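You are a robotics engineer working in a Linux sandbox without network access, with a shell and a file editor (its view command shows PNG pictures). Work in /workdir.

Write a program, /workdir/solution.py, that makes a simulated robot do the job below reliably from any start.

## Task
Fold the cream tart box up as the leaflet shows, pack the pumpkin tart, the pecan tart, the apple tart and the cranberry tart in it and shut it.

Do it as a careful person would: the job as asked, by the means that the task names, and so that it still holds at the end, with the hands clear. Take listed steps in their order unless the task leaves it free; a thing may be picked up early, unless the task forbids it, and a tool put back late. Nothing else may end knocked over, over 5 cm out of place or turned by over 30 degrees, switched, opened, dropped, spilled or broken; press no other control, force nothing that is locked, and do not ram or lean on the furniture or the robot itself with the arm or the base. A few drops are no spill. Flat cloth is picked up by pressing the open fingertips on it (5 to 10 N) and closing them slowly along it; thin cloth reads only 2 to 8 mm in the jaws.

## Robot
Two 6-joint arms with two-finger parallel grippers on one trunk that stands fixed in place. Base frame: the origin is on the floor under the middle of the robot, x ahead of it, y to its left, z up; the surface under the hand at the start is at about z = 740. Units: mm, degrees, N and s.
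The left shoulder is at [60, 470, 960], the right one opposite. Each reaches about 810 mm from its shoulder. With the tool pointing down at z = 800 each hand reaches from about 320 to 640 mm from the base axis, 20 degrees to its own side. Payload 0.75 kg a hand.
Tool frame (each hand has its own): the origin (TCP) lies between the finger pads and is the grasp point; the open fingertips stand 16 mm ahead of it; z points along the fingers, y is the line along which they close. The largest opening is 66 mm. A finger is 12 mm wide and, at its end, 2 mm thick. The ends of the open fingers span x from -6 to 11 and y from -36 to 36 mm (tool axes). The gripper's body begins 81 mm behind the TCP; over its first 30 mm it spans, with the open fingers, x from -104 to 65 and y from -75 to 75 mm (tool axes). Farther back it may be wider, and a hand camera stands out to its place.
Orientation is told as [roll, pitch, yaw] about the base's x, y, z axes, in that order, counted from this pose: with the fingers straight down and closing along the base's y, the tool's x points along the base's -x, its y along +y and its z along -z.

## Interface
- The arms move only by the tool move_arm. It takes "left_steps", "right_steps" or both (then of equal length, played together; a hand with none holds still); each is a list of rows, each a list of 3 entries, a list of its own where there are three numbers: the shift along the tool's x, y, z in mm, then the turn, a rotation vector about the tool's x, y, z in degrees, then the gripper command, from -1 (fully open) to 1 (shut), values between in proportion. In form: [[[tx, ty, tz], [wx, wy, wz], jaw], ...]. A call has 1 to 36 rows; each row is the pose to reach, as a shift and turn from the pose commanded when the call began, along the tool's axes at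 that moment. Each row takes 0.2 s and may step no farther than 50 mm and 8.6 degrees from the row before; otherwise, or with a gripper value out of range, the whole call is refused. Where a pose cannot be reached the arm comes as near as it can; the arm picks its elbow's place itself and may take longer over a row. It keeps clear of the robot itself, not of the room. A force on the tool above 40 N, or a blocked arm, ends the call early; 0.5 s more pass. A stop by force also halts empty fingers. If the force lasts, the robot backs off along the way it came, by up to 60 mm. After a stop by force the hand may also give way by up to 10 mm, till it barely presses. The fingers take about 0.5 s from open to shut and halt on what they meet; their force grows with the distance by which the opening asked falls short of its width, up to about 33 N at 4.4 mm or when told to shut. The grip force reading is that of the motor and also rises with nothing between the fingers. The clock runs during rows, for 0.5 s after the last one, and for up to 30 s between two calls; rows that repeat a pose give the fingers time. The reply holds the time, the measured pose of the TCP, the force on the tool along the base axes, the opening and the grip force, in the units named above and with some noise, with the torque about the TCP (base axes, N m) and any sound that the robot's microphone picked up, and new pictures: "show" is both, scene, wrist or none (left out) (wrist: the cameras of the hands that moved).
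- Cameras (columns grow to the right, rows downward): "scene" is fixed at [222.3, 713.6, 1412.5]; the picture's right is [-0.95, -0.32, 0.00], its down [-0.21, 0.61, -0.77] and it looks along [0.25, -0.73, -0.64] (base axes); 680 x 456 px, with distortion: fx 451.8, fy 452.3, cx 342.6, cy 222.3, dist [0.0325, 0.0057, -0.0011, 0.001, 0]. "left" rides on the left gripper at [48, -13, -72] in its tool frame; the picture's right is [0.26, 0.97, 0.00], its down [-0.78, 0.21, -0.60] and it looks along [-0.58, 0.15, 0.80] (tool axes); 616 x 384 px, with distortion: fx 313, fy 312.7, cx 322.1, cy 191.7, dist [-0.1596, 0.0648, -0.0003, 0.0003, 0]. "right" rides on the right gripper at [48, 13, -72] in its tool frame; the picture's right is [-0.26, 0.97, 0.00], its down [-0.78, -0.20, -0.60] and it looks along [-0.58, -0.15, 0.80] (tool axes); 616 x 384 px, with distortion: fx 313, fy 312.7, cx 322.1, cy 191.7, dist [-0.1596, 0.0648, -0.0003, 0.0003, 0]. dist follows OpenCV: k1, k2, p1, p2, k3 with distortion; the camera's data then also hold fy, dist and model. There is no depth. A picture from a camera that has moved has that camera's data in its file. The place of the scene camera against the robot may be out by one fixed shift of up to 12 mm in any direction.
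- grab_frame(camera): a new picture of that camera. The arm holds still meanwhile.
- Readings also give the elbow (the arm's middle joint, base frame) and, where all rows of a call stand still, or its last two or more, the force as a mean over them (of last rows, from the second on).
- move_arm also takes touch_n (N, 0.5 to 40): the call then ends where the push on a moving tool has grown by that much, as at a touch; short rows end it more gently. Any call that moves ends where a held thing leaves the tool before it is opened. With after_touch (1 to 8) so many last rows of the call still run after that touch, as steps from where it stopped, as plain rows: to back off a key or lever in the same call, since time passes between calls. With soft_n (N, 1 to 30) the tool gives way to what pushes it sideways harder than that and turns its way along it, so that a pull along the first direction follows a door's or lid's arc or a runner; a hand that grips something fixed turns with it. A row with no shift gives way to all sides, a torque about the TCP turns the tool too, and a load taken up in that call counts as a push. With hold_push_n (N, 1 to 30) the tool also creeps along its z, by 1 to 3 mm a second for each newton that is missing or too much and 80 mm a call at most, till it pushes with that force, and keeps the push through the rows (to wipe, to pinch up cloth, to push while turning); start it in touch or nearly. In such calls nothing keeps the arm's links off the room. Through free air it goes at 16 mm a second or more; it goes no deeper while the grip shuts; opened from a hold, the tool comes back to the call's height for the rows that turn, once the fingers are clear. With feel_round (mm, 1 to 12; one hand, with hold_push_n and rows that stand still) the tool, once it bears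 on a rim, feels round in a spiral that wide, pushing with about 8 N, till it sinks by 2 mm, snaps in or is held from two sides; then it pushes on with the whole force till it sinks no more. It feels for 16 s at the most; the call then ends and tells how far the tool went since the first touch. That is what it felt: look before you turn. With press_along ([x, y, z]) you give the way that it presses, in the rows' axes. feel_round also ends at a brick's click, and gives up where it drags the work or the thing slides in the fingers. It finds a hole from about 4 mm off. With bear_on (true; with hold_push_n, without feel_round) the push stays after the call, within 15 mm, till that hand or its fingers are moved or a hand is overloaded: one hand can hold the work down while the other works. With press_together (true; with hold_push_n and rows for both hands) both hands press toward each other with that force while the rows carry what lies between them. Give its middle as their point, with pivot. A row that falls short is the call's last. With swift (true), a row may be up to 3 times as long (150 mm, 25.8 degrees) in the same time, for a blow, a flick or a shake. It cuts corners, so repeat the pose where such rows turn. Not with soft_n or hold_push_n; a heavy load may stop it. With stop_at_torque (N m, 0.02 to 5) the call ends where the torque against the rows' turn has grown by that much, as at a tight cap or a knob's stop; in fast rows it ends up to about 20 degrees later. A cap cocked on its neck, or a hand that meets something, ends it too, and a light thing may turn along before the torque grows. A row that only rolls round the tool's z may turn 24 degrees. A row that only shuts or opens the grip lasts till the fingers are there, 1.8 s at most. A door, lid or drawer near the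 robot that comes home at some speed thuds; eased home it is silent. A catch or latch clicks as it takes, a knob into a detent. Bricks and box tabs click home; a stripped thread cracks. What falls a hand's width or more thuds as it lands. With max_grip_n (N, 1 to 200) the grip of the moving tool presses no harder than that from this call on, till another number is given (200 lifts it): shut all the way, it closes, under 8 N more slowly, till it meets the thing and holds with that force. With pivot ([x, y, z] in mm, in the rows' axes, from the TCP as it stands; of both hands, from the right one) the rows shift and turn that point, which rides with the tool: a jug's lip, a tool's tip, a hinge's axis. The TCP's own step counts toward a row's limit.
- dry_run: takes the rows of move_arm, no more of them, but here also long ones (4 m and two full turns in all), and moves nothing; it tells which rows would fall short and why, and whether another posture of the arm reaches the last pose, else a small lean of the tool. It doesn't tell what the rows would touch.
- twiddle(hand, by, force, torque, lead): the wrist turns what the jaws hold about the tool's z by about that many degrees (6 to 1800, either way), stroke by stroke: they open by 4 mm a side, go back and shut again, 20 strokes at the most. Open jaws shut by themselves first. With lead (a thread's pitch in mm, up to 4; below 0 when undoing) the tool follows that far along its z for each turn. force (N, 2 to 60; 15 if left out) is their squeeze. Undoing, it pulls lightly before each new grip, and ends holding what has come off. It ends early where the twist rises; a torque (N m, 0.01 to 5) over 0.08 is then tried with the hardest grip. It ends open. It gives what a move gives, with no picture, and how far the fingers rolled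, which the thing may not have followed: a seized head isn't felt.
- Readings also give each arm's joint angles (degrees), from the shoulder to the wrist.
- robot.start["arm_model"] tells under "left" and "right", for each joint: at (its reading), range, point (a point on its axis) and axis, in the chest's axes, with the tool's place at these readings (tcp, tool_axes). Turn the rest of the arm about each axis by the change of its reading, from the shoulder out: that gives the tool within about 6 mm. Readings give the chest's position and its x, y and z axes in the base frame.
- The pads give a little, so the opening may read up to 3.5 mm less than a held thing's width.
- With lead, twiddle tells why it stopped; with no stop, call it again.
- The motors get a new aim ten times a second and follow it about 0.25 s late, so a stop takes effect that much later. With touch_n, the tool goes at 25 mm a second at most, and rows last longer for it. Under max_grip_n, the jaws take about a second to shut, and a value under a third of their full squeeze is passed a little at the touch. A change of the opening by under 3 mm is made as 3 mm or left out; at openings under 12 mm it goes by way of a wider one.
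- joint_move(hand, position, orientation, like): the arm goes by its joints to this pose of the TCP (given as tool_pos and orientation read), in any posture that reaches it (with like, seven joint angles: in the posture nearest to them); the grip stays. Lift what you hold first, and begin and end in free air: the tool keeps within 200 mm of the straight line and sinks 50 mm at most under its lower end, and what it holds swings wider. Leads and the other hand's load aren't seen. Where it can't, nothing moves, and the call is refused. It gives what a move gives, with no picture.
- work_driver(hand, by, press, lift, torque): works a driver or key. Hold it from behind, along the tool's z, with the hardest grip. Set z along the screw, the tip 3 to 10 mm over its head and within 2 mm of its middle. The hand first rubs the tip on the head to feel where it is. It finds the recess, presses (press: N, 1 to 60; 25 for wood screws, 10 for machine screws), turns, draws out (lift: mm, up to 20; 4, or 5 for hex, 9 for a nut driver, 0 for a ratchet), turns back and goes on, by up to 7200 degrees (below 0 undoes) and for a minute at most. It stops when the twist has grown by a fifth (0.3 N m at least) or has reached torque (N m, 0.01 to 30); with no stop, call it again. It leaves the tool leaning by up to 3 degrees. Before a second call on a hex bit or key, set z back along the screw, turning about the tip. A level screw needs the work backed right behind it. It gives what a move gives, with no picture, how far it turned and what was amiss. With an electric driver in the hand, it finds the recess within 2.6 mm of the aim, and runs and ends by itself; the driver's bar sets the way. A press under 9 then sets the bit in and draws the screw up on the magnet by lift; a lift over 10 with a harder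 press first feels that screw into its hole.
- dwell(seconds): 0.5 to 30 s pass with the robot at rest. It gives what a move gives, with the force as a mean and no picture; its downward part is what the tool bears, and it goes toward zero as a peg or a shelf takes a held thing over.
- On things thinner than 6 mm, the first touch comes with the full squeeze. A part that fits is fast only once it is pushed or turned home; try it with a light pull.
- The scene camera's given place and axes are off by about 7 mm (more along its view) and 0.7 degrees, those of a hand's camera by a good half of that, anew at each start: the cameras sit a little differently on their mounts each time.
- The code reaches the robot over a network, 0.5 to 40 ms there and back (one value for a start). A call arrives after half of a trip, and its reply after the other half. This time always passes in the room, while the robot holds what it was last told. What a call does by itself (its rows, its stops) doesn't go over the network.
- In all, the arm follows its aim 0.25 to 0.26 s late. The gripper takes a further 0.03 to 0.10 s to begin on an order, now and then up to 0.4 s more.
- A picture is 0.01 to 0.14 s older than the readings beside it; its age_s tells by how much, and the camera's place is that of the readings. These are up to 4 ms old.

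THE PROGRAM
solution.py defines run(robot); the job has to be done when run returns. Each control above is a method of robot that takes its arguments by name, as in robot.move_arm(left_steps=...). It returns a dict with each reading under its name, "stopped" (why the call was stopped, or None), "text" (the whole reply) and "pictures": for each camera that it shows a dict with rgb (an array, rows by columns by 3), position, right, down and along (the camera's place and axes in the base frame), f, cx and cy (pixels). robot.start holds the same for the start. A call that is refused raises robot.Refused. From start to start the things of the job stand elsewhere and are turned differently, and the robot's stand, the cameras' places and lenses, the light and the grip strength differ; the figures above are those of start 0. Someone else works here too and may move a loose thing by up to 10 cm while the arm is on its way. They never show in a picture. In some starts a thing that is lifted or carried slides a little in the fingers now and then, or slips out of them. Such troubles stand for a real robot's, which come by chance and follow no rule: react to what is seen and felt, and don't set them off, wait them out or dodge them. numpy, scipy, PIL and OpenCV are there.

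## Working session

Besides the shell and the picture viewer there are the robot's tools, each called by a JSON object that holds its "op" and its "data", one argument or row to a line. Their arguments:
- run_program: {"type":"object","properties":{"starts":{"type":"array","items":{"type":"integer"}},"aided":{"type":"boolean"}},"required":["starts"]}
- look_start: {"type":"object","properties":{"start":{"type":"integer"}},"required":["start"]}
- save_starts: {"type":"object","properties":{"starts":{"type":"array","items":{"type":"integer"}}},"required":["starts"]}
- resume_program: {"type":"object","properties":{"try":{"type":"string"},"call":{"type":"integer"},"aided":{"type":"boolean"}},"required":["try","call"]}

Start 0 reads:
time_s: 0.0
left_tool_pos: [286.6, -18.8, 943.7]
left_orientation: [0.9, 0.5, -0.3]
left_force: [-0.8, -0.2, -0.8]
left_wrist_torque: [-0.02, -0.03, 0.01]
left_opening: 66.0
left_finger_force: 0.0
left_joint angles: [65.1, 41.2, 0.0, 49.4, 0.1, 90.4, 64.7]
left_elbow: [162.1, 250.0, 1147.0]
right_tool_pos: [338.8, -305.3, 1048.8]
right_orientation: [-0.5, 0.6, 0.1]
right_force: [-0.3, 0.8, -0.2]
right_wrist_torque: [0.05, -0.01, 0.04]
right_opening: 66.0
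right_finger_force: 0.1
right_joint angles: [30.6, -6.2, 0.0, 99.2, -0.1, 87.7, 30.4]
right_elbow: [83.0, -456.0, 1264.9]
chest position: [-0.1, 0.2, 960.0]
chest axes: [[1.0, 0.0, 0.0], [0.0, 1.0, 0.0], [0.0, 0.0, 1.0]]
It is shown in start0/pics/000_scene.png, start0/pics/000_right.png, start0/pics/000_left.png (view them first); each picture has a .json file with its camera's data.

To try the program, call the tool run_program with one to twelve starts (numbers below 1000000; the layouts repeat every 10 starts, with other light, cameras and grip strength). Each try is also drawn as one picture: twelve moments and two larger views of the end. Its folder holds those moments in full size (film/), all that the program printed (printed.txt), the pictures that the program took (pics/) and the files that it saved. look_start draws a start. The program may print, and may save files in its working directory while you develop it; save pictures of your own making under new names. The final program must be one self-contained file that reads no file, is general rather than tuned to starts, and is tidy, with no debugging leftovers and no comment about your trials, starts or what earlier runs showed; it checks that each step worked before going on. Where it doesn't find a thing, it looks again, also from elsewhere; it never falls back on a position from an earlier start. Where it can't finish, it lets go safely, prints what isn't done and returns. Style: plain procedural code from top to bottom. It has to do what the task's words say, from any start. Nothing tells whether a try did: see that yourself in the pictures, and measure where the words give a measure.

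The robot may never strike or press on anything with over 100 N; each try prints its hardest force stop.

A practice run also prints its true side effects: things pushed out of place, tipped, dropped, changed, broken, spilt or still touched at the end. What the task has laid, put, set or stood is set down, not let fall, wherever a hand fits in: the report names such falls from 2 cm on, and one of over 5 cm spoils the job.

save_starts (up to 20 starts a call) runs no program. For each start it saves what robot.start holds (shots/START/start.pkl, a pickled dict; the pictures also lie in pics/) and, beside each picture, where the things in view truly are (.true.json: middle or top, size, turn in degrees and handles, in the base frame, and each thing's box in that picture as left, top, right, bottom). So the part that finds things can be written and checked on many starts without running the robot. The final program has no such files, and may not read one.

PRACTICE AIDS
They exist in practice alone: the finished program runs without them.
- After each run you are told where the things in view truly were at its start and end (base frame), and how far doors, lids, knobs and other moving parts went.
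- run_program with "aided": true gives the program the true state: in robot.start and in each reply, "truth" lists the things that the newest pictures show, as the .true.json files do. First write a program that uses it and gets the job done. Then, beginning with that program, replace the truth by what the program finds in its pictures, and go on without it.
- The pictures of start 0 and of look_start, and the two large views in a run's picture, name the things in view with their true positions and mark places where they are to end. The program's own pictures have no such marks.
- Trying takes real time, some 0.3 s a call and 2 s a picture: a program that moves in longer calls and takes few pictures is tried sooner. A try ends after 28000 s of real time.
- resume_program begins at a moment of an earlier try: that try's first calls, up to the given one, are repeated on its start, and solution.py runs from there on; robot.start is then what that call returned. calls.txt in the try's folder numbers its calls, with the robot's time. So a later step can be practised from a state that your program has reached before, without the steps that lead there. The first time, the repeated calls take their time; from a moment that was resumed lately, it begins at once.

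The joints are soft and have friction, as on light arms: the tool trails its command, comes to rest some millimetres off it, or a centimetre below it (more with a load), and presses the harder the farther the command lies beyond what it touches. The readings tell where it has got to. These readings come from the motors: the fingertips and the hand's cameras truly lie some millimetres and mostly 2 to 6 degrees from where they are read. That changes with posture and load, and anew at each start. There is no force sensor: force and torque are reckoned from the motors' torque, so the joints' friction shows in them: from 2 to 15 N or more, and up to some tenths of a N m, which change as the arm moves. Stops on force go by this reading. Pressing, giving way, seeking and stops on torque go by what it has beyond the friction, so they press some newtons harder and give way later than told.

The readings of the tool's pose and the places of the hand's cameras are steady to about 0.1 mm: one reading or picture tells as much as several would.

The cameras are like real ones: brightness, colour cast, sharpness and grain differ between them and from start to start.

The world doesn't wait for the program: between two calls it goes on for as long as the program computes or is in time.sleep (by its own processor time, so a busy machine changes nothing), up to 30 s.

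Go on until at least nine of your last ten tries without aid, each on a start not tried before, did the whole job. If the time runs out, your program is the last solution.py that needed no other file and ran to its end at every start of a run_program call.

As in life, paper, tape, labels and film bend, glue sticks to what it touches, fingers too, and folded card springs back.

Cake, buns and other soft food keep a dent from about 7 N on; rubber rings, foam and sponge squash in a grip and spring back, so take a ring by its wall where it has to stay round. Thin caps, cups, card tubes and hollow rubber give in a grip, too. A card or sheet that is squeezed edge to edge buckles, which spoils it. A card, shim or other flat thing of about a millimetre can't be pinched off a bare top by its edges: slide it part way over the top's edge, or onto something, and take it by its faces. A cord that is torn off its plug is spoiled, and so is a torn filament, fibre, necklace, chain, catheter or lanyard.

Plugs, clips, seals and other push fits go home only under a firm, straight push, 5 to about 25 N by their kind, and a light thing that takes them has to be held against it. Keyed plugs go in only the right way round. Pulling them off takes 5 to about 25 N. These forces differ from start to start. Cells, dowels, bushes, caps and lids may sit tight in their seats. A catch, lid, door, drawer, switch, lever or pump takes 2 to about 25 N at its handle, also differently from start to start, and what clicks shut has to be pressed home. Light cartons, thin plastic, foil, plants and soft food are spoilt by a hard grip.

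```bash
cd /workdir; ls -laR . | head -50; cat start0/pics/*.json; nproc; free -g; python3 -c "import cv2, scipy, numpy; print(cv2.__version__, scipy.__version__, numpy.__version__)"
```

```text
.:
total 16
drwxr-xr-x  4 agent agent 4096 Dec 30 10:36 .
drwxr-xr-x 22 root  root  4096 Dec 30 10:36 ..
drwxr-xr-x  2 agent agent 4096 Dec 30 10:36 pics
drwxr-xr-x  3 agent agent 4096 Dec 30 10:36 start0

./pics:
total 8
drwxr-xr-x 2 agent agent 4096 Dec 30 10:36 .
drwxr-xr-x 4 agent agent 4096 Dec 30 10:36 ..

./start0:
total 12
drwxr-xr-x 3 agent agent 4096 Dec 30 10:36 .
drwxr-xr-x 4 agent agent 4096 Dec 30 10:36 ..
drwxr-xr-x 2 agent agent 4096 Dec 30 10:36 pics

./start0/pics:
total 976
drwxr-xr-x 2 agent agent   4096 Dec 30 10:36 .
drwxr-xr-x 3 agent agent   4096 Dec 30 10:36 ..
-rw-r--r-- 1 agent agent    273 Jan  1  1970 000_left.json
-rw-r--r-- 1 agent agent 281511 Jan  1  1970 000_left.png
-rw-r--r-- 1 agent agent    277 Jan  1  1970 000_right.json
-rw-r--r-- 1 agent agent 292682 Jan  1  1970 000_right.png
-rw-r--r-- 1 agent agent    273 Jan  1  1970 000_scene.json
-rw-r--r-- 1 agent agent 398826 Jan  1  1970 000_scene.png
{"position": [238.9, -32.7, 1017.0], "right": [-0.25, 0.9681, 0.0166], "down": [0.7823, 0.1918, 0.5927], "along": [0.5706, 0.1612, -0.8053], "f": 313.0, "cx": 322.1, "cy": 191.7, "fy": 312.7, "dist": [-0.1596, 0.0648, -0.0003, 0.0003, 0], "model": "radial", "age_s": 0.049}{"position": [290.8, -291.8, 1122.5], "right": [0.2536, 0.9672, -0.0116], "down": [0.7831, -0.1983, 0.5893], "along": [0.5678, -0.1585, -0.8078], "f": 313.0, "cx": 322.1, "cy": 191.7, "fy": 312.7, "dist": [-0.1596, 0.0648, -0.0003, 0.0003, 0], "model": "radial", "age_s": 0.03}{"position": [222.3, 713.6, 1412.5], "right": [-0.9464, -0.3229, 0.0], "down": [-0.2065, 0.6053, -0.7688],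 "along": [0.2483, -0.7276, -0.6395], "f": 451.8, "cx": 342.6, "cy": 222.3, "fy": 452.3, "dist": [0.0325, 0.0057, -0.0011, 0.001, 0], "model": "radial", "age_s": 0.05}2
               total        used        free      shared  buff/cache   available
Mem:               3           0           3           0           0           3
Swap:              0           0           0
4.12.0 1.16.1 2.3.5
```

View /workdir/start0/pics/000_scene.png

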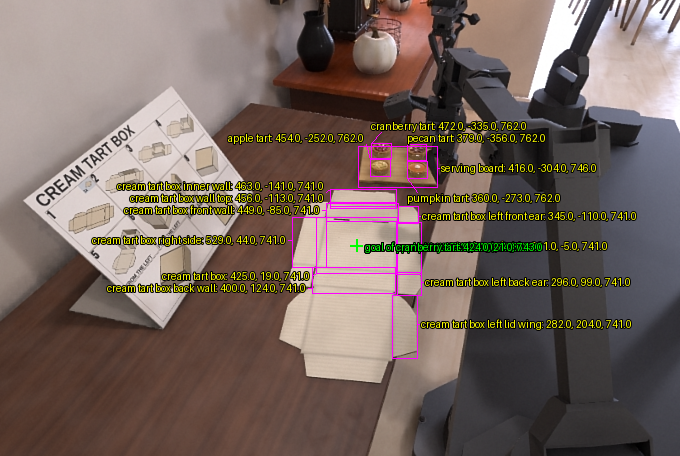

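View /workdir/start0/pics/000_right.png

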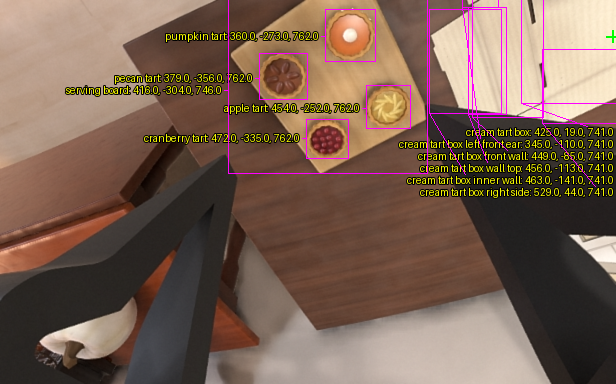

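View /workdir/start0/pics/000_left.png

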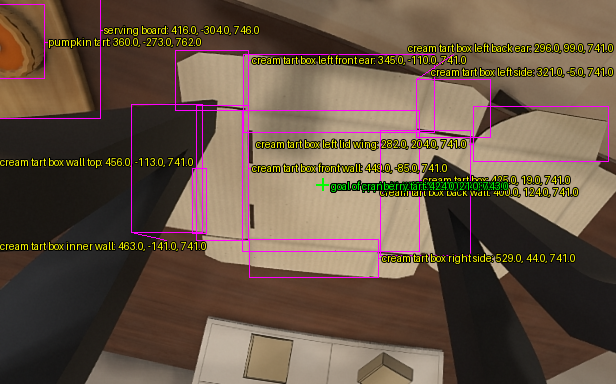

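{"op": "save_starts", "data": {
  "starts": [0,1,2,3,4,5,6,7,8,9]
}}

```text
shots/0: start.pkl, pics/000_scene.true.json, pics/000_right.true.json, pics/000_left.true.json
shots/1: start.pkl, pics/000_scene.true.json, pics/000_right.true.json, pics/000_left.true.json
shots/2: start.pkl, pics/000_scene.true.json, pics/000_right.true.json, pics/000_left.true.json
shots/3: start.pkl, pics/000_scene.true.json, pics/000_right.true.json, pics/000_left.true.json
shots/4: start.pkl, pics/000_scene.true.json, pics/000_right.true.json, pics/000_left.true.json
shots/5: start.pkl, pics/000_scene.true.json, pics/000_right.true.json, pics/000_left.true.json
shots/6: start.pkl, pics/000_scene.true.json, pics/000_right.true.json, pics/000_left.true.json
shots/7: start.pkl, pics/000_scene.true.json, pics/000_right.true.json, pics/000_left.true.json
shots/8: start.pkl, pics/000_scene.true.json, pics/000_right.true.json, pics/000_left.true.json
shots/9: start.pkl, pics/000_scene.true.json, pics/000_right.true.json, pics/000_left.true.json
```

```bash
cd /workdir; ls shots/0 shots/0/pics; cat shots/0/pics/000_scene.true.json; echo; python3 -c "
import pickle
s=pickle.load(open('shots/0/start.pkl','rb'))
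for k,v in s.items():
    if k!='pictures': print(k, ':', v)
    else:
        for c,p in v.items(): print(c,{a:(b if a!='rgb' else b.shape) for a,b in p.items()})
"
```

```text
shots/0:
pics
start.pkl

shots/0/pics:
000_left.json
000_left.png
000_left.true.json
000_right.json
000_right.png
000_right.true.json
000_scene.json
000_scene.png
000_scene.true.json
{"time_s": 0.0, "things": [{"name": "cream tart box", "centre": [425.0, 19.0, 741.0], "size": [163.0, 163.0, 3.0], "yaw": 13.0, "tilt": 0, "foot_top_z": [740.0, 743.0], "box": [316, 217, 397, 273]}, {"name": "pumpkin tart", "centre": [360.0, -273.0, 762.0], "size": [52.0, 52.0, 20.0], "yaw": -77.0, "tilt": 0, "foot_top_z": [752.0, 772.0], "box": [407, 161, 427, 178]}, {"name": "cream tart box inside", "top": [424.0, 21.0, 743.0], "size": [136.0, 126.0], "yaw": 13.0}, {"name": "pecan tart", "centre": [379.0, -356.0, 762.0], "size": [52.0, 52.0, 20.0], "yaw": -37.0, "tilt": 0, "foot_top_z": [752.0, 772.0], "box": [407, 144, 426, 160]}, {"name": "apple tart", "centre": [454.0, -252.0, 762.0], "size": [52.0, 52.0, 20.0], "yaw": 3.0, "tilt": 0, "foot_top_z": [752.0, 772.0], "box": [370, 159, 390, 176]}, {"name": "cranberry tart", "centre": [472.0, -335.0, 762.0], "size": [52.0, 52.0, 20.0], "yaw": 43.0, "tilt": 0, "foot_top_z": [752.0, 772.0], "box": [371, 143, 391, 158]}, {"name": "cream tart box left side", "centre": [321.0, -5.0, 741.0], "moves": "turns", "axis": [-0.23, 0.97, 0.0], "pivot": [345.0, 1.0, 741.0], "now": 0.0, "shut_open": [90.0, 0.0], "box": [396, 222, 421, 274]}, {"name": "cream tart box left front ear", "centre": [345.0, -110.0, 741.0], "handles": [[360.0, -129.0, 741.0]], "moves": "turns", "axis": [-0.97, -0.23, 0.0], "pivot": [338.0, -81.0, 741.0], "now": -0.0, "shut_open": [90.0, 0.0], "box": [398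, 206, 418, 223]}, {"name": "cream tart box left back ear", "centre": [296.0, 99.0, 741.0], "handles": [[301.0, 123.0, 741.0]], "moves": "turns", "axis": [0.97, 0.23, 0.0], "pivot": [302.0, 71.0, 741.0], "now": 0.0, "shut_open": [90.0, 0.0], "box": [397, 272, 421, 295]}, {"name": "cream tart box front wall", "centre": [449.0, -85.0, 741.0], "moves": "turns", "axis": [-0.97, -0.23, 0.0], "pivot": [444.0, -60.0, 741.0], "now": -0.0, "shut_open": [90.0, 0.0], "box": [326, 203, 398, 221]}, {"name": "cream tart box back wall", "centre": [400.0, 124.0, 741.0], "moves": "turns", "axis": [0.97, 0.23, 0.0], "pivot": [406.0, 99.0, 741.0], "now": -0.0, "shut_open": [90.0, 0.0], "box": [312, 267, 395, 293]}, {"name": "cream tart box wall top", "centre": [456.0, -113.0, 741.0], "moves": "turns", "axis": [-0.97, -0.23, 0.0], "pivot": [455.0, -110.0, 741.0], "now": -0.0, "shut_open": [90.0, 0.0], "box": [330, 202, 396, 208]}, {"name": "cream tart box inner wall", "centre": [463.0, -141.0, 741.0], "handles": [[466.0, -157.0, 741.0]], "moves": "turns", "axis": [-0.97, -0.23, 0.0], "pivot": [457.0, -116.0, 741.0], "now": -0.0, "shut_open": [90.0, 0.0], "box": [330, 189, 396, 206]}, {"name": "cream tart box left lid wing", "centre": [282.0, 204.0, 741.0], "handles": [[264.0, 212.0, 741.0]], "moves": "turns", "axis": [-0.23, 0.97, 0.0], "pivot": [302.0, 206.0, 741.0], "now": 0.0, "shut_open": [90.0, 0.0], "box": [392, 295, 417, 358]}, {"name": "serving board", "centre": [416.0, -304.0, 746.0], "size": [170.0, 200.0, 12.0], "yaw": -77.0, "tilt": 0, "foot_top_z": [740.0, 752.0], "box": [358, 146, 437, 187]}, {"name": "cream tart box right side", "centre": [529.0, 44.0, 741.0], "moves": "turns", "axis": [0.23, -0.97, 0.0], "pivot": [504.0, 38.0, 741.0], "now": -0.0, "shut_open": [90.0, 0.0], "box":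 [292, 217, 326, 267]}]}
stopped : None
text : time_s: 0.0
left_tool_pos: [286.6, -18.8, 943.7]
left_orientation: [0.9, 0.5, -0.3]
left_force: [-0.8, -0.2, -0.8]
left_wrist_torque: [-0.02, -0.03, 0.01]
left_opening: 66.0
left_finger_force: 0.0
left_joint angles: [65.1, 41.2, 0.0, 49.4, 0.1, 90.4, 64.7]
left_elbow: [162.1, 250.0, 1147.0]
right_tool_pos: [338.8, -305.3, 1048.8]
right_orientation: [-0.5, 0.6, 0.1]
right_force: [-0.3, 0.8, -0.2]
right_wrist_torque: [0.05, -0.01, 0.04]
right_opening: 66.0
right_finger_force: 0.1
right_joint angles: [30.6, -6.2, 0.0, 99.2, -0.1, 87.7, 30.4]
right_elbow: [83.0, -456.0, 1264.9]
chest position: [-0.1, 0.2, 960.0]
chest axes: [[1.0, 0.0, 0.0], [0.0, 1.0, 0.0], [0.0, 0.0, 1.0]]
time_s : 0.0
left_tool_pos : [286.6, -18.8, 943.7]
left_orientation : [0.9, 0.5, -0.3]
left_force : [-0.8, -0.2, -0.8]
left_wrist_torque : [-0.02, -0.03, 0.01]
left_opening : 66.0
left_finger_force : 0.0
left_joint angles : [65.1, 41.2, 0.0, 49.4, 0.1, 90.4, 64.7]
left_elbow : [162.1, 250.0, 1147.0]
right_tool_pos : [338.8, -305.3, 1048.8]
right_orientation : [-0.5, 0.6, 0.1]
right_force : [-0.3, 0.8, -0.2]
right_wrist_torque : [0.05, -0.01, 0.04]
right_opening : 66.0
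right_finger_force : 0.1
right_joint angles : [30.6, -6.2, 0.0, 99.2, -0.1, 87.7, 30.4]
right_elbow : [83.0, -456.0, 1264.9]
chest position : [-0.1, 0.2, 960.0]
chest axes : [[1.0, 0.0, 0.0], [0.0, 1.0, 0.0], [0.0, 0.0, 1.0]]
scene {'position': array([ 222.3,  713.6, 1412.5]), 'right': array([-0.9464, -0.3229,  0.    ]), 'down': array([-0.2065,  0.6053, -0.7688]), 'along': array([ 0.2483, -0.7276, -0.6395]), 'f': 451.8, 'cx': 342.6, 'cy': 222.3, 'fy': 452.3, 'dist': array([ 0.0325,  0.0057, -0.0011,  0.001 ,  0.    ]), 'model': 'radial', 'age_s': 0.05, 'rgb': (456, 680, 3)}
right {'position': array([ 290.8, -291.8, 1122.5]), 'right': array([ 0.2536,  0.9672, -0.0116]), 'down': array([ 0.7831, -0.1983,  0.5893]), 'along': array([ 0.5678, -0.1585, -0.8078]), 'f': 313.0, 'cx': 322.1, 'cy': 191.7, 'fy': 312.7, 'dist': array([-0.1596,  0.0648, -0.0003,  0.0003,  0.    ]), 'model': 'radial', 'age_s': 0.03, 'rgb': (384, 616, 3)}
left {'position': array([ 238.9,  -32.7, 1017. ]), 'right': array([-0.25  ,  0.9681,  0.0166]), 'down': array([0.7823, 0.1918, 0.5927]), 'along': array([ 0.5706,  0.1612, -0.8053]), 'f': 313.0, 'cx': 322.1, 'cy': 191.7, 'fy': 312.7, 'dist': array([-0.1596,  0.0648, -0.0003,  0.0003,  0.    ]), 'model': 'radial', 'age_s': 0.049, 'rgb': (384, 616, 3)}
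arm_model : {'left': {'at': [65.11, 41.17, 0.0, 49.43, 0.08, 90.41, 64.73], 'range': [[-175.0, 175.0], [-104.0, 70.0], [0.0, 0.0], [2.0, 178.0], [-175.0, 175.0], [-105.0, 126.0], [-175.0, 175.0]], 'point': [[60.0, 470.0, -48.1], [60.0, 470.0, 0.0], [60.0, 470.0, 0.0], [162.0, 250.2, 186.6], [246.2, 68.8, 184.5], [288.2, -21.9, 183.5], [287.3, -20.3, 78.8]], 'axis': [[0.0, 0.0, -1.0], [0.9071, 0.4209, 0.0], [0.0, 0.0, 0.0], [0.9071, 0.4209, 0.0], [-0.4209, 0.9071, 0.0105], [0.9071, 0.4209, -0.0013], [0.0086, -0.0155, 0.9998]], 'slides': [False, False, False, False, False, False, False], 'tcp': [286.6, -18.8, -16.2], 'tool_axes': [[-1.0, 0.0058, 0.0079], [0.006, 0.9999, 0.0154], [-0.0078, 0.0155, -0.9999]]}, 'right': {'at': [30.63, -6.15, 0.0, 99.22, -0.08, 87.75, 30.44], 'range': [[-175.0, 175.0], [-104.0, 70.0], [0.0, 0.0], [2.0, 178.0], [-175.0, 175.0], [-105.0, 126.0], [-175.0, 175.0]], 'point': [[60.0, -470.0, -48.0], [60.0, -470.0, 0.0], [60.0, -470.0, 0.0], [83.3, -456.2, 304.7], [255.1, -354.5, 293.9], [341.0, -303.6, 288.6], [339.8, -304.5, 183.9]], 'axis': [[0.0, 0.0, 1.0], [-0.5095, 0.8605, 0.0], [0.0, 0.0, 0.0], [-0.5095, 0.8605, 0.0], [0.8592, 0.5088, -0.0536], [-0.5096, 0.8604, -0.0014], [-0.0116, -0.0084, -0.9999]], 'slides': [False, False, False, False, False, False, False], 'tcp': [338.8, -305.3, 88.9], 'tool_axes': [[-0.9999, -0.0026, 0.0108], [-0.0027, 1.0, -0.0084], [-0.0108, -0.0084, -0.9999]]}}
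```

```bash
cd /workdir; mkdir -p v; python3 -c "
import cv2, numpy as np
ims=[cv2.imread(f'shots/{i}/pics/000_scene.png') for i in range(10)]
cv2.imwrite('v/a.png', np.vstack([np.hstack(ims[0:2]),np.hstack(ims[2:4]),np.hstack(ims[4:6])]))
cv2.imwrite('v/b.png', np.vstack([np.hstack(ims[6:8]),np.hstack(ims[8:10])]))
cv2.imwrite('v/c.png', cv2.resize(ims[0][70:340,10:280],None,fx=4,fy=4,interpolation=cv2.INTER_CUBIC))
"
```

```text
(no output)
```

View /workdir/v/a.png

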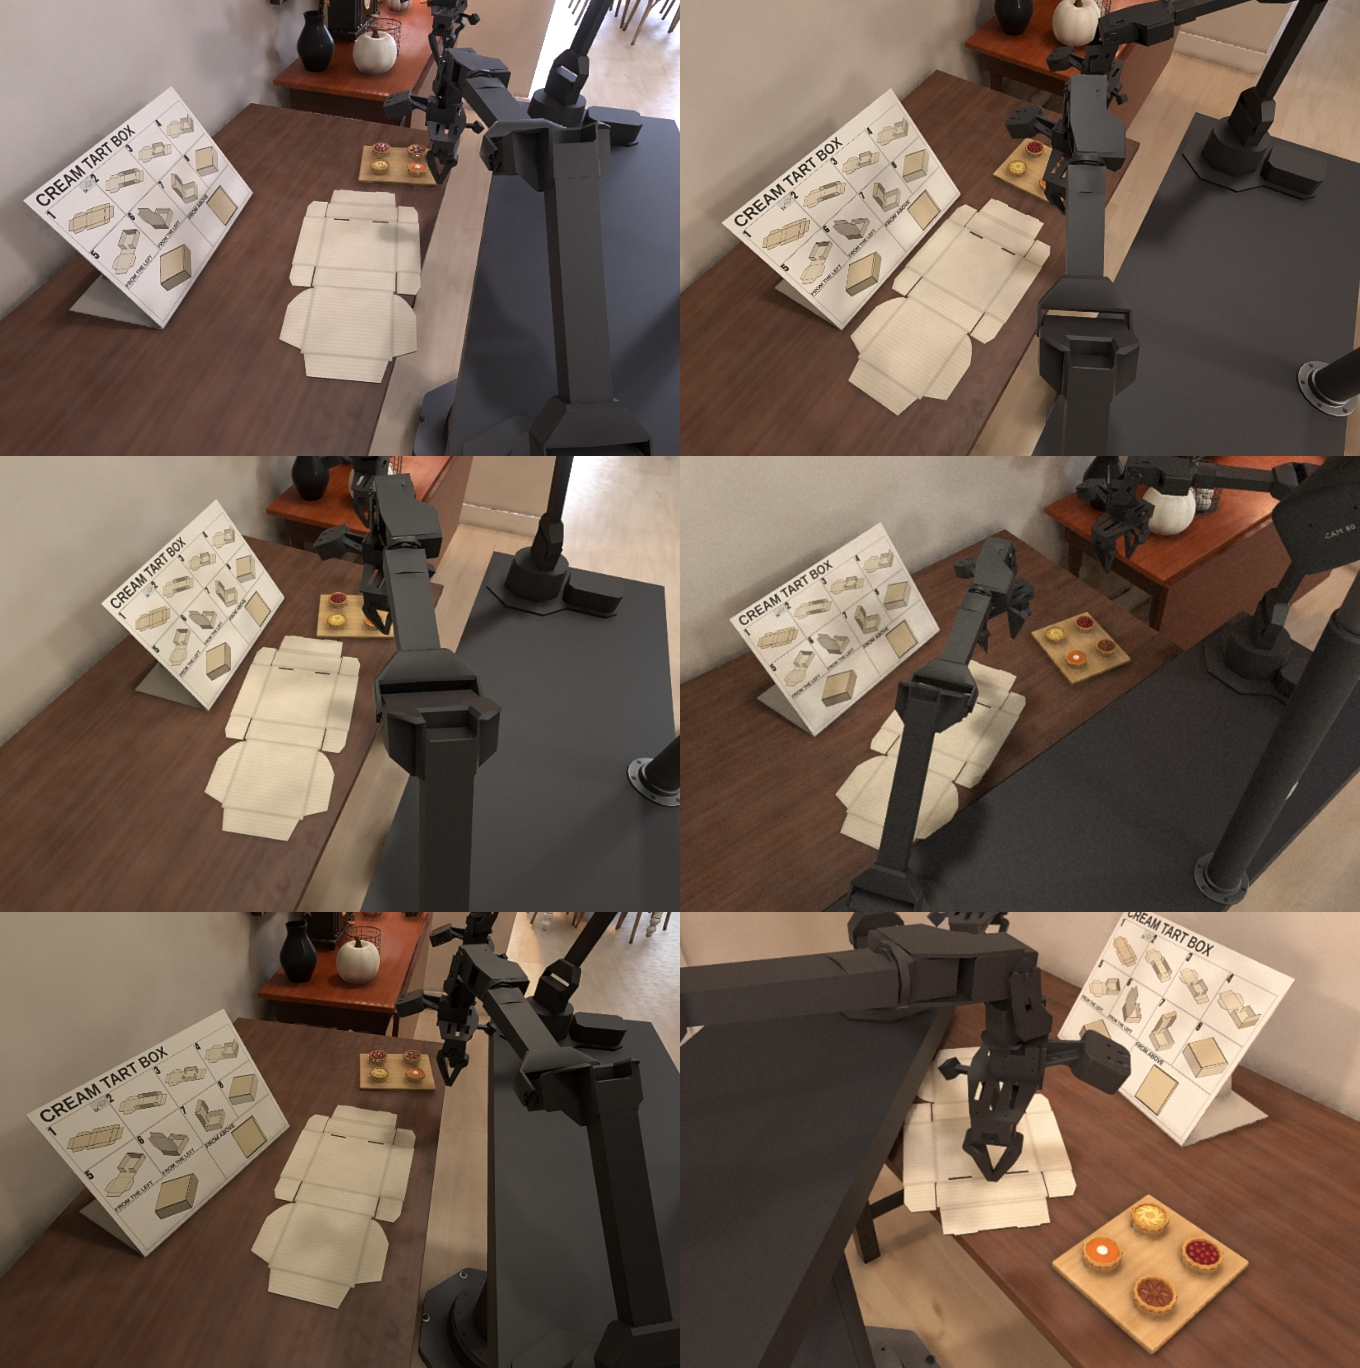

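View /workdir/v/b.png

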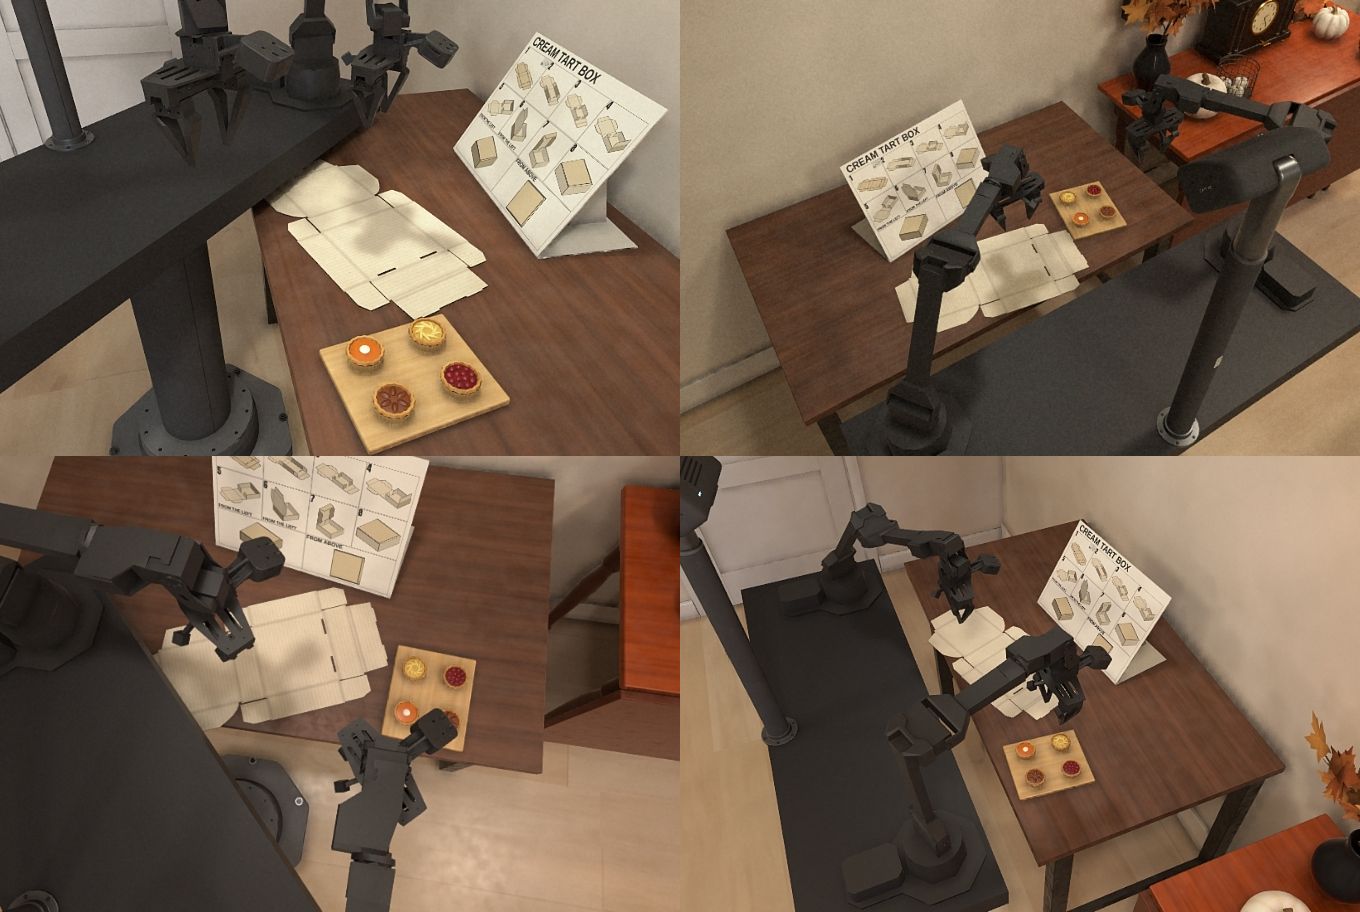

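View /workdir/v/c.png

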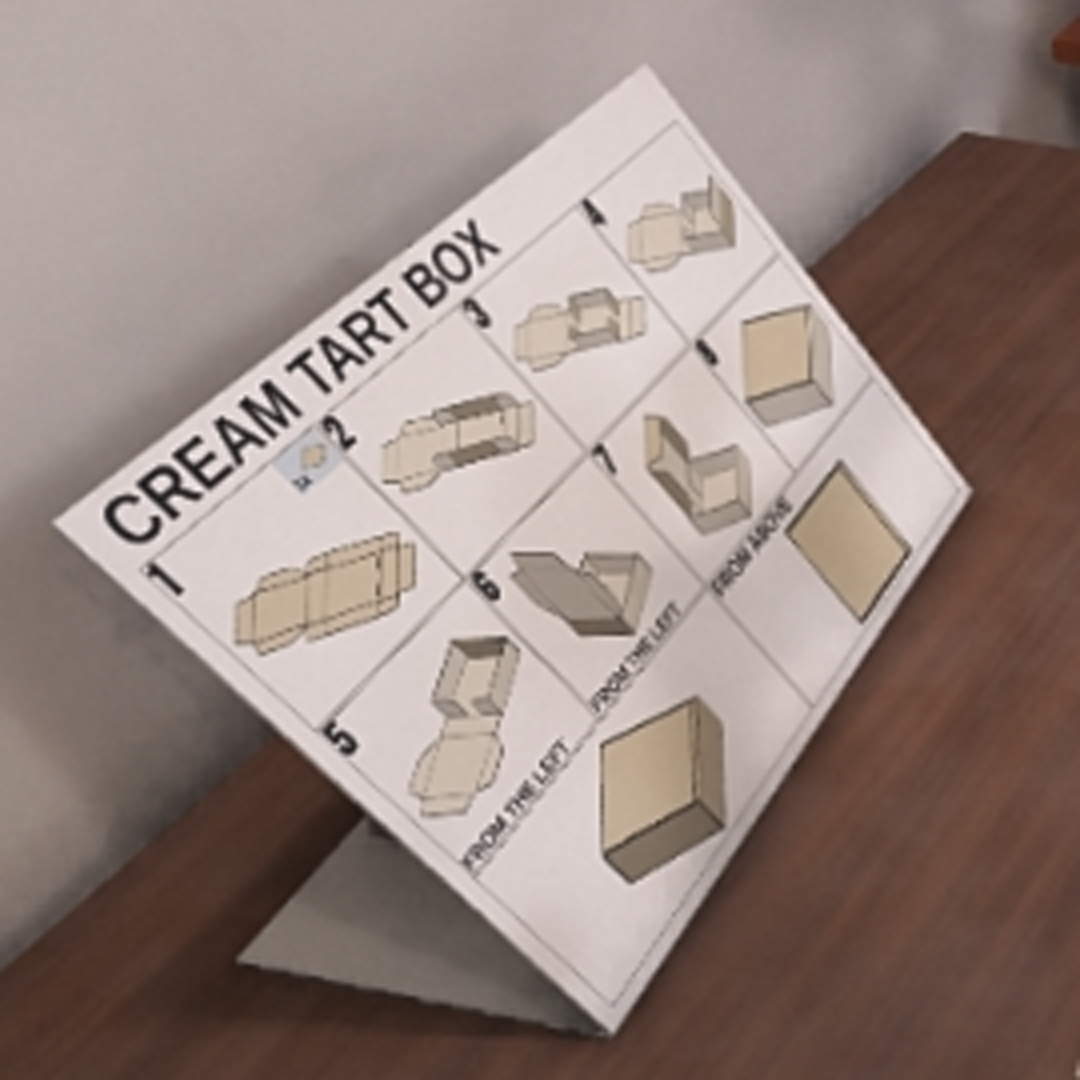

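```bash
cd /workdir; python3 -c "
import json,pickle
for i in range(10):
    d={}
    for c in ['scene','left','right']:
        for t in json.load(open(f'shots/{i}/pics/000_{c}.true.json'))['things']:
            t.pop('box',None); d[t['name']]=t
    s=pickle.load(open(f'shots/{i}/start.pkl','rb'))
    print('=====',i,s['left_tool_pos'],s['left_orientation'],s['right_tool_pos'],s['right_orientation'],s['chest position'], s['pictures']['scene']['position'], s['arm_model']['left']['point'][1])
    for k,t in d.items():
        if i in (0,) or 'moves' not in t: print('  ',t)
    print([k[15:] for k,t in d.items() if 'moves' in t])
"
```

```text
===== 0 [286.6, -18.8, 943.7] [0.9, 0.5, -0.3] [338.8, -305.3, 1048.8] [-0.5, 0.6, 0.1] [-0.1, 0.2, 960.0] [ 222.3  713.6 1412.5] [60.0, 470.0, 0.0]
   {'name': 'cream tart box', 'centre': [425.0, 19.0, 741.0], 'size': [163.0, 163.0, 3.0], 'yaw': 13.0, 'tilt': 0, 'foot_top_z': [740.0, 743.0]}
   {'name': 'pumpkin tart', 'centre': [360.0, -273.0, 762.0], 'size': [52.0, 52.0, 20.0], 'yaw': -77.0, 'tilt': 0, 'foot_top_z': [752.0, 772.0]}
   {'name': 'cream tart box inside', 'top': [424.0, 21.0, 743.0], 'size': [136.0, 126.0], 'yaw': 13.0}
   {'name': 'pecan tart', 'centre': [379.0, -356.0, 762.0], 'size': [52.0, 52.0, 20.0], 'yaw': -37.0, 'tilt': 0, 'foot_top_z': [752.0, 772.0]}
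   {'name': 'apple tart', 'centre': [454.0, -252.0, 762.0], 'size': [52.0, 52.0, 20.0], 'yaw': 3.0, 'tilt': 0, 'foot_top_z': [752.0, 772.0]}
   {'name': 'cranberry tart', 'centre': [472.0, -335.0, 762.0], 'size': [52.0, 52.0, 20.0], 'yaw': 43.0, 'tilt': 0, 'foot_top_z': [752.0, 772.0]}
   {'name': 'cream tart box left side', 'centre': [321.0, -5.0, 741.0], 'moves': 'turns', 'axis': [-0.23, 0.97, 0.0], 'pivot': [345.0, 1.0, 741.0], 'now': 0.0, 'shut_open': [90.0, 0.0]}
   {'name': 'cream tart box left front ear', 'centre': [345.0, -110.0, 741.0], 'handles': [[360.0, -129.0, 741.0]], 'moves': 'turns', 'axis': [-0.97, -0.23, 0.0], 'pivot': [338.0, -81.0, 741.0], 'now': -0.0, 'shut_open': [90.0, 0.0]}
   {'name': 'cream tart box left back ear', 'centre': [296.0, 99.0, 741.0], 'handles': [[301.0, 123.0, 741.0]], 'moves': 'turns', 'axis': [0.97, 0.23, 0.0], 'pivot': [302.0, 71.0, 741.0], 'now': 0.0, 'shut_open': [90.0, 0.0]}
   {'name': 'cream tart box front wall', 'centre': [449.0, -85.0, 741.0], 'moves': 'turns', 'axis': [-0.97, -0.23, 0.0], 'pivot': [444.0, -60.0, 741.0], 'now': -0.0, 'shut_open': [90.0, 0.0]}
   {'name': 'cream tart box back wall', 'centre': [400.0, 124.0, 741.0], 'moves': 'turns', 'axis': [0.97, 0.23, 0.0], 'pivot': [406.0, 99.0, 741.0], 'now': -0.0, 'shut_open': [90.0, 0.0]}
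   {'name': 'cream tart box wall top', 'centre': [456.0, -113.0, 741.0], 'moves': 'turns', 'axis': [-0.97, -0.23, 0.0], 'pivot': [455.0, -110.0, 741.0], 'now': -0.0, 'shut_open': [90.0, 0.0]}
   {'name': 'cream tart box inner wall', 'centre': [463.0, -141.0, 741.0], 'handles': [[466.0, -157.0, 741.0]], 'moves': 'turns', 'axis': [-0.97, -0.23, 0.0], 'pivot': [457.0, -116.0, 741.0], 'now': -0.0, 'shut_open': [90.0, 0.0]}
   {'name': 'cream tart box left lid wing', 'centre': [282.0, 204.0, 741.0], 'handles': [[264.0, 212.0, 741.0]], 'moves': 'turns', 'axis': [-0.23, 0.97, 0.0], 'pivot': [302.0, 206.0, 741.0], 'now': 0.0, 'shut_open': [90.0, 0.0]}
   {'name': 'serving board', 'centre': [416.0, -304.0, 746.0], 'size': [170.0, 200.0, 12.0], 'yaw': -77.0, 'tilt': 0, 'foot_top_z': [740.0, 752.0]}
   {'name': 'cream tart box right side', 'centre': [529.0, 44.0, 741.0], 'moves': 'turns', 'axis': [0.23, -0.97, 0.0], 'pivot': [504.0, 38.0, 741.0], 'now': -0.0, 'shut_open': [90.0, 0.0]}
['left side', 'left front ear', 'left back ear', 'front wall', 'back wall', 'wall top', 'inner wall', 'left lid wing', 'right side']
===== 1 [287.9, -1.2, 1052.5] [0.8, 0.6, -0.3] [346.7, -273.1, 981.3] [-0.4, 0.7, 0.2] [0.2, -0.0, 960.1] [ 139.9  453.1 1603.6] [60.0, 470.0, 0.0]
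   {'name': 'cream tart box', 'centre': [472.0, 46.0, 741.0], 'size': [163.0, 163.0, 3.0], 'yaw': -2.0, 'tilt': 0, 'foot_top_z': [740.0, 743.0]}
   {'name': 'pumpkin tart', 'centre': [427.0, -244.0, 762.0], 'size': [52.0, 52.0, 20.0], 'yaw': -94.0, 'tilt': 0, 'foot_top_z': [752.0, 772.0]}
   {'name': 'cream tart box inside', 'top': [472.0, 47.0, 743.0], 'size': [136.0, 126.0], 'yaw': -2.0}
   {'name': 'pecan tart', 'centre': [422.0, -330.0, 762.0], 'size': [52.0, 52.0, 20.0], 'yaw': -54.0, 'tilt': 0, 'foot_top_z': [752.0, 772.0]}
   {'name': 'apple tart', 'centre': [523.0, -250.0, 762.0], 'size': [52.0, 52.0, 20.0], 'yaw': -14.0, 'tilt': 0, 'foot_top_z': [752.0, 772.0]}
   {'name': 'cranberry tart', 'centre': [517.0, -336.0, 762.0], 'size': [52.0, 52.0, 20.0], 'yaw': 26.0, 'tilt': 0, 'foot_top_z': [752.0, 772.0]}
   {'name': 'serving board', 'centre': [472.0, -290.0, 746.0], 'size': [170.0, 200.0, 12.0], 'yaw': -94.0, 'tilt': 0, 'foot_top_z': [740.0, 752.0]}
['inner wall', 'left front ear', 'left side', 'wall top', 'front wall', 'left back ear', 'right front ear', 'back wall', 'left lid wing']
===== 2 [288.0, 15.0, 1050.5] [1.0, 0.5, -0.2] [450.4, -343.8, 1013.7] [-0.2, 0.8, 0.1] [0.2, 0.2, 960.0] [ 130.   540.2 1514. ] [60.0, 470.0, 0.0]
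   {'name': 'cream tart box', 'centre': [482.0, 13.0, 741.0], 'size': [163.0, 163.0, 3.0], 'yaw': 14.0, 'tilt': 0, 'foot_top_z': [740.0, 743.0]}
   {'name': 'pumpkin tart', 'centre': [403.0, -270.0, 762.0], 'size': [52.0, 52.0, 20.0], 'yaw': -68.0, 'tilt': 0, 'foot_top_z': [752.0, 772.0]}
   {'name': 'cream tart box inside', 'top': [482.0, 15.0, 743.0], 'size': [136.0, 126.0], 'yaw': 14.0}
   {'name': 'pecan tart', 'centre': [436.0, -350.0, 762.0], 'size': [52.0, 52.0, 20.0], 'yaw': -28.0, 'tilt': 0, 'foot_top_z': [752.0, 772.0]}
   {'name': 'apple tart', 'centre': [492.0, -234.0, 762.0], 'size': [52.0, 52.0, 20.0], 'yaw': 12.0, 'tilt': 0, 'foot_top_z': [752.0, 772.0]}
   {'name': 'cranberry tart', 'centre': [524.0, -313.0, 762.0], 'size': [52.0, 52.0, 20.0], 'yaw': 52.0, 'tilt': 0, 'foot_top_z': [752.0, 772.0]}
   {'name': 'serving board', 'centre': [464.0, -292.0, 746.0], 'size': [170.0, 200.0, 12.0], 'yaw': -68.0, 'tilt': 0, 'foot_top_z': [740.0, 752.0]}
['left side', 'left back ear', 'inner wall', 'left front ear', 'wall top', 'left lid wing', 'back wall', 'front wall', 'lid']
===== 3 [351.6, 14.5, 998.3] [0.8, 0.7, -0.4] [316.6, -272.6, 1070.7] [-0.4, 0.6, 0.1] [0.0, 0.0, 959.9] [-331.   556.4 1820. ] [60.0, 470.0, 0.0]
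   {'name': 'cream tart box', 'centre': [424.0, 103.0, 741.0], 'size': [163.0, 163.0, 3.0], 'yaw': 24.0, 'tilt': 0, 'foot_top_z': [740.0, 743.0]}
   {'name': 'pumpkin tart', 'centre': [367.0, -231.0, 762.0], 'size': [52.0, 52.0, 20.0], 'yaw': -102.0, 'tilt': 0, 'foot_top_z': [752.0, 772.0]}
   {'name': 'cream tart box inside', 'top': [423.0, 105.0, 743.0], 'size': [136.0, 126.0], 'yaw': 24.0}
   {'name': 'pecan tart', 'centre': [349.0, -315.0, 762.0], 'size': [52.0, 52.0, 20.0], 'yaw': -62.0, 'tilt': 0, 'foot_top_z': [752.0, 772.0]}
   {'name': 'apple tart', 'centre': [461.0, -252.0, 762.0], 'size': [52.0, 52.0, 20.0], 'yaw': -22.0, 'tilt': 0, 'foot_top_z': [752.0, 772.0]}
   {'name': 'cranberry tart', 'centre': [442.0, -336.0, 762.0], 'size': [52.0, 52.0, 20.0], 'yaw': 18.0, 'tilt': 0, 'foot_top_z': [752.0, 772.0]}
   {'name': 'serving board', 'centre': [405.0, -283.0, 746.0], 'size': [170.0, 200.0, 12.0], 'yaw': -102.0, 'tilt': 0, 'foot_top_z': [740.0, 752.0]}
['left side', 'left front ear', 'front wall', 'wall top', 'inner wall', 'left back ear', 'back wall', 'right side', 'right front ear']
===== 4 [286.1, -25.3, 976.0] [0.9, 0.6, -0.3] [260.9, -362.2, 983.8] [-0.3, 0.5, 0.1] [0.2, 0.1, 959.9] [ 325.9  696.1 1438.7] [60.0, 470.0, 0.0]
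   {'name': 'cream tart box', 'centre': [465.0, 39.0, 741.0], 'size': [163.0, 163.0, 3.0], 'yaw': 0.0, 'tilt': 0, 'foot_top_z': [740.0, 743.0]}
   {'name': 'pumpkin tart', 'centre': [364.0, -298.0, 762.0], 'size': [52.0, 52.0, 20.0], 'yaw': -77.0, 'tilt': 0, 'foot_top_z': [752.0, 772.0]}
   {'name': 'cream tart box inside', 'top': [465.0, 40.0, 743.0], 'size': [136.0, 126.0], 'yaw': 0.0}
   {'name': 'pecan tart', 'centre': [382.0, -382.0, 762.0], 'size': [52.0, 52.0, 20.0], 'yaw': -37.0, 'tilt': 0, 'foot_top_z': [752.0, 772.0]}
   {'name': 'apple tart', 'centre': [457.0, -277.0, 762.0], 'size': [52.0, 52.0, 20.0], 'yaw': 3.0, 'tilt': 0, 'foot_top_z': [752.0, 772.0]}
   {'name': 'cranberry tart', 'centre': [476.0, -361.0, 762.0], 'size': [52.0, 52.0, 20.0], 'yaw': 43.0, 'tilt': 0, 'foot_top_z': [752.0, 772.0]}
   {'name': 'serving board', 'centre': [420.0, -329.0, 746.0], 'size': [170.0, 200.0, 12.0], 'yaw': -77.0, 'tilt': 0, 'foot_top_z': [740.0, 752.0]}
['left front ear', 'left side', 'front wall', 'left back ear', 'wall top', 'inner wall', 'back wall', 'right front ear', 'left lid wing']
===== 5 [325.2, 137.1, 1040.3] [0.7, 0.6, -0.2] [389.9, -146.4, 975.3] [-0.7, 0.5, 0.3] [-0.0, -0.2, 960.1] [ 465.3 -595.3 1363.4] [60.0, 470.0, 0.0]
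   {'name': 'cream tart box', 'centre': [314.0, 139.0, 741.0], 'size': [163.0, 163.0, 3.0], 'yaw': 15.0, 'tilt': 0, 'foot_top_z': [740.0, 743.0]}
   {'name': 'pumpkin tart', 'centre': [510.0, -91.0, 762.0], 'size': [52.0, 52.0, 20.0], 'yaw': -43.0, 'tilt': 0, 'foot_top_z': [752.0, 772.0]}
   {'name': 'cream tart box inside', 'top': [314.0, 140.0, 743.0], 'size': [136.0, 126.0], 'yaw': 15.0}
   {'name': 'pecan tart', 'centre': [573.0, -149.0, 762.0], 'size': [52.0, 52.0, 20.0], 'yaw': -3.0, 'tilt': 0, 'foot_top_z': [752.0, 772.0]}
   {'name': 'apple tart', 'centre': [575.0, -20.0, 762.0], 'size': [52.0, 52.0, 20.0], 'yaw': 37.0, 'tilt': 0, 'foot_top_z': [752.0, 772.0]}
   {'name': 'cranberry tart', 'centre': [638.0, -78.0, 762.0], 'size': [52.0, 52.0, 20.0], 'yaw': 77.0, 'tilt': 0, 'foot_top_z': [752.0, 772.0]}
   {'name': 'serving board', 'centre': [574.0, -85.0, 746.0], 'size': [170.0, 200.0, 12.0], 'yaw': -43.0, 'tilt': 0, 'foot_top_z': [740.0, 752.0]}
['inner wall', 'wall top', 'front wall', 'right side', 'left front ear', 'right front ear', 'back wall', 'left side', 'right back ear']
===== 6 [381.4, 168.5, 971.1] [0.6, 0.6, -0.2] [315.5, -158.1, 1031.0] [-0.7, 0.6, 0.2] [0.0, 0.2, 960.1] [ 759.2 -603.3 1327.2] [60.0, 470.0, 0.0]
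   {'name': 'cream tart box', 'centre': [419.0, 138.0, 741.0], 'size': [163.0, 163.0, 3.0], 'yaw': 62.0, 'tilt': 0, 'foot_top_z': [740.0, 743.0]}
   {'name': 'pumpkin tart', 'centre': [526.0, -133.0, 762.0], 'size': [52.0, 52.0, 20.0], 'yaw': -38.0, 'tilt': 0, 'foot_top_z': [752.0, 772.0]}
   {'name': 'cream tart box inside', 'top': [418.0, 139.0, 743.0], 'size': [136.0, 126.0], 'yaw': 62.0}
   {'name': 'pecan tart', 'centre': [594.0, -185.0, 762.0], 'size': [52.0, 52.0, 20.0], 'yaw': 2.0, 'tilt': 0, 'foot_top_z': [752.0, 772.0]}
   {'name': 'apple tart', 'centre': [585.0, -57.0, 762.0], 'size': [52.0, 52.0, 20.0], 'yaw': 42.0, 'tilt': 0, 'foot_top_z': [752.0, 772.0]}
   {'name': 'cranberry tart', 'centre': [653.0, -109.0, 762.0], 'size': [52.0, 52.0, 20.0], 'yaw': 82.0, 'tilt': 0, 'foot_top_z': [752.0, 772.0]}
['back wall', 'right side', 'right back ear', 'left side', 'left back ear', 'front wall', 'lid', 'right front ear', 'wall top', 'right lid wing']
===== 7 [346.9, 62.5, 1011.5] [0.9, 0.5, -0.2] [317.3, -327.0, 1061.9] [-0.3, 0.7, 0.1] [-0.0, -0.2, 960.0] [-526.9  578.6 2088.6] [60.0, 470.0, 0.0]
   {'name': 'cream tart box', 'centre': [403.0, 24.0, 741.0], 'size': [163.0, 163.0, 3.0], 'yaw': -10.0, 'tilt': 0, 'foot_top_z': [740.0, 743.0]}
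   {'name': 'pumpkin tart', 'centre': [439.0, -222.0, 762.0], 'size': [52.0, 52.0, 20.0], 'yaw': -102.0, 'tilt': 0, 'foot_top_z': [752.0, 772.0]}
   {'name': 'cream tart box inside', 'top': [404.0, 26.0, 743.0], 'size': [136.0, 126.0], 'yaw': -10.0}
   {'name': 'pecan tart', 'centre': [421.0, -306.0, 762.0], 'size': [52.0, 52.0, 20.0], 'yaw': -62.0, 'tilt': 0, 'foot_top_z': [752.0, 772.0]}
   {'name': 'apple tart', 'centre': [533.0, -242.0, 762.0], 'size': [52.0, 52.0, 20.0], 'yaw': -22.0, 'tilt': 0, 'foot_top_z': [752.0, 772.0]}
   {'name': 'cranberry tart', 'centre': [515.0, -326.0, 762.0], 'size': [52.0, 52.0, 20.0], 'yaw': 18.0, 'tilt': 0, 'foot_top_z': [752.0, 772.0]}
['left side', 'left back ear', 'back wall', 'left front ear', 'front wall', 'wall top', 'right side', 'left lid wing', 'right back ear', 'lid']
===== 8 [323.9, 140.4, 1063.3] [0.6, 0.6, -0.2] [383.5, -162.3, 978.3] [-0.6, 0.6, 0.2] [-0.1, -0.1, 960.0] [ 320.9 -166.1 1717.6] [60.0, 470.0, 0.0]
   {'name': 'cream tart box', 'centre': [424.0, 154.0, 741.0], 'size': [163.0, 163.0, 3.0], 'yaw': 67.0, 'tilt': 0, 'foot_top_z': [740.0, 743.0]}
   {'name': 'pumpkin tart', 'centre': [530.0, -94.0, 762.0], 'size': [52.0, 52.0, 20.0], 'yaw': -49.0, 'tilt': 0, 'foot_top_z': [752.0, 772.0]}
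   {'name': 'cream tart box inside', 'top': [422.0, 155.0, 743.0], 'size': [136.0, 126.0], 'yaw': 67.0}
   {'name': 'pecan tart', 'centre': [587.0, -159.0, 762.0], 'size': [52.0, 52.0, 20.0], 'yaw': -9.0, 'tilt': 0, 'foot_top_z': [752.0, 772.0]}
   {'name': 'apple tart', 'centre': [602.0, -31.0, 762.0], 'size': [52.0, 52.0, 20.0], 'yaw': 31.0, 'tilt': 0, 'foot_top_z': [752.0, 772.0]}
   {'name': 'cranberry tart', 'centre': [659.0, -95.0, 762.0], 'size': [52.0, 52.0, 20.0], 'yaw': 71.0, 'tilt': 0, 'foot_top_z': [752.0, 772.0]}
   {'name': 'serving board', 'centre': [595.0, -95.0, 746.0], 'size': [170.0, 200.0, 12.0], 'yaw': -49.0, 'tilt': 0, 'foot_top_z': [740.0, 752.0]}
['left front ear', 'left side', 'back wall', 'left back ear', 'lid', 'left lid wing', 'right back ear', 'right side', 'right lid wing']
===== 9 [287.6, 19.2, 1067.2] [0.8, 0.5, -0.3] [382.6, -365.0, 1074.3] [-0.2, 0.8, 0.1] [0.0, 0.1, 960.0] [    8.8 -1090.5  2107.8] [60.0, 470.0, 0.0]
   {'name': 'cream tart box', 'centre': [448.0, 55.0, 741.0], 'size': [163.0, 163.0, 3.0], 'yaw': 19.0, 'tilt': 0, 'foot_top_z': [740.0, 743.0]}
   {'name': 'pumpkin tart', 'centre': [365.0, -245.0, 762.0], 'size': [52.0, 52.0, 20.0], 'yaw': -96.0, 'tilt': 0, 'foot_top_z': [752.0, 772.0]}
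   {'name': 'cream tart box inside', 'top': [447.0, 57.0, 743.0], 'size': [136.0, 126.0], 'yaw': 19.0}
   {'name': 'pecan tart', 'centre': [356.0, -330.0, 762.0], 'size': [52.0, 52.0, 20.0], 'yaw': -56.0, 'tilt': 0, 'foot_top_z': [752.0, 772.0]}
   {'name': 'apple tart', 'centre': [460.0, -255.0, 762.0], 'size': [52.0, 52.0, 20.0], 'yaw': -16.0, 'tilt': 0, 'foot_top_z': [752.0, 772.0]}
   {'name': 'cranberry tart', 'centre': [451.0, -340.0, 762.0], 'size': [52.0, 52.0, 20.0], 'yaw': 24.0, 'tilt': 0, 'foot_top_z': [752.0, 772.0]}
   {'name': 'serving board', 'centre': [408.0, -292.0, 746.0], 'size': [170.0, 200.0, 12.0], 'yaw': -96.0, 'tilt': 0, 'foot_top_z': [740.0, 752.0]}
['left side', 'left back ear', 'left front ear', 'back wall', 'left lid wing', 'front wall', 'wall top', 'inner wall', 'lid']
```

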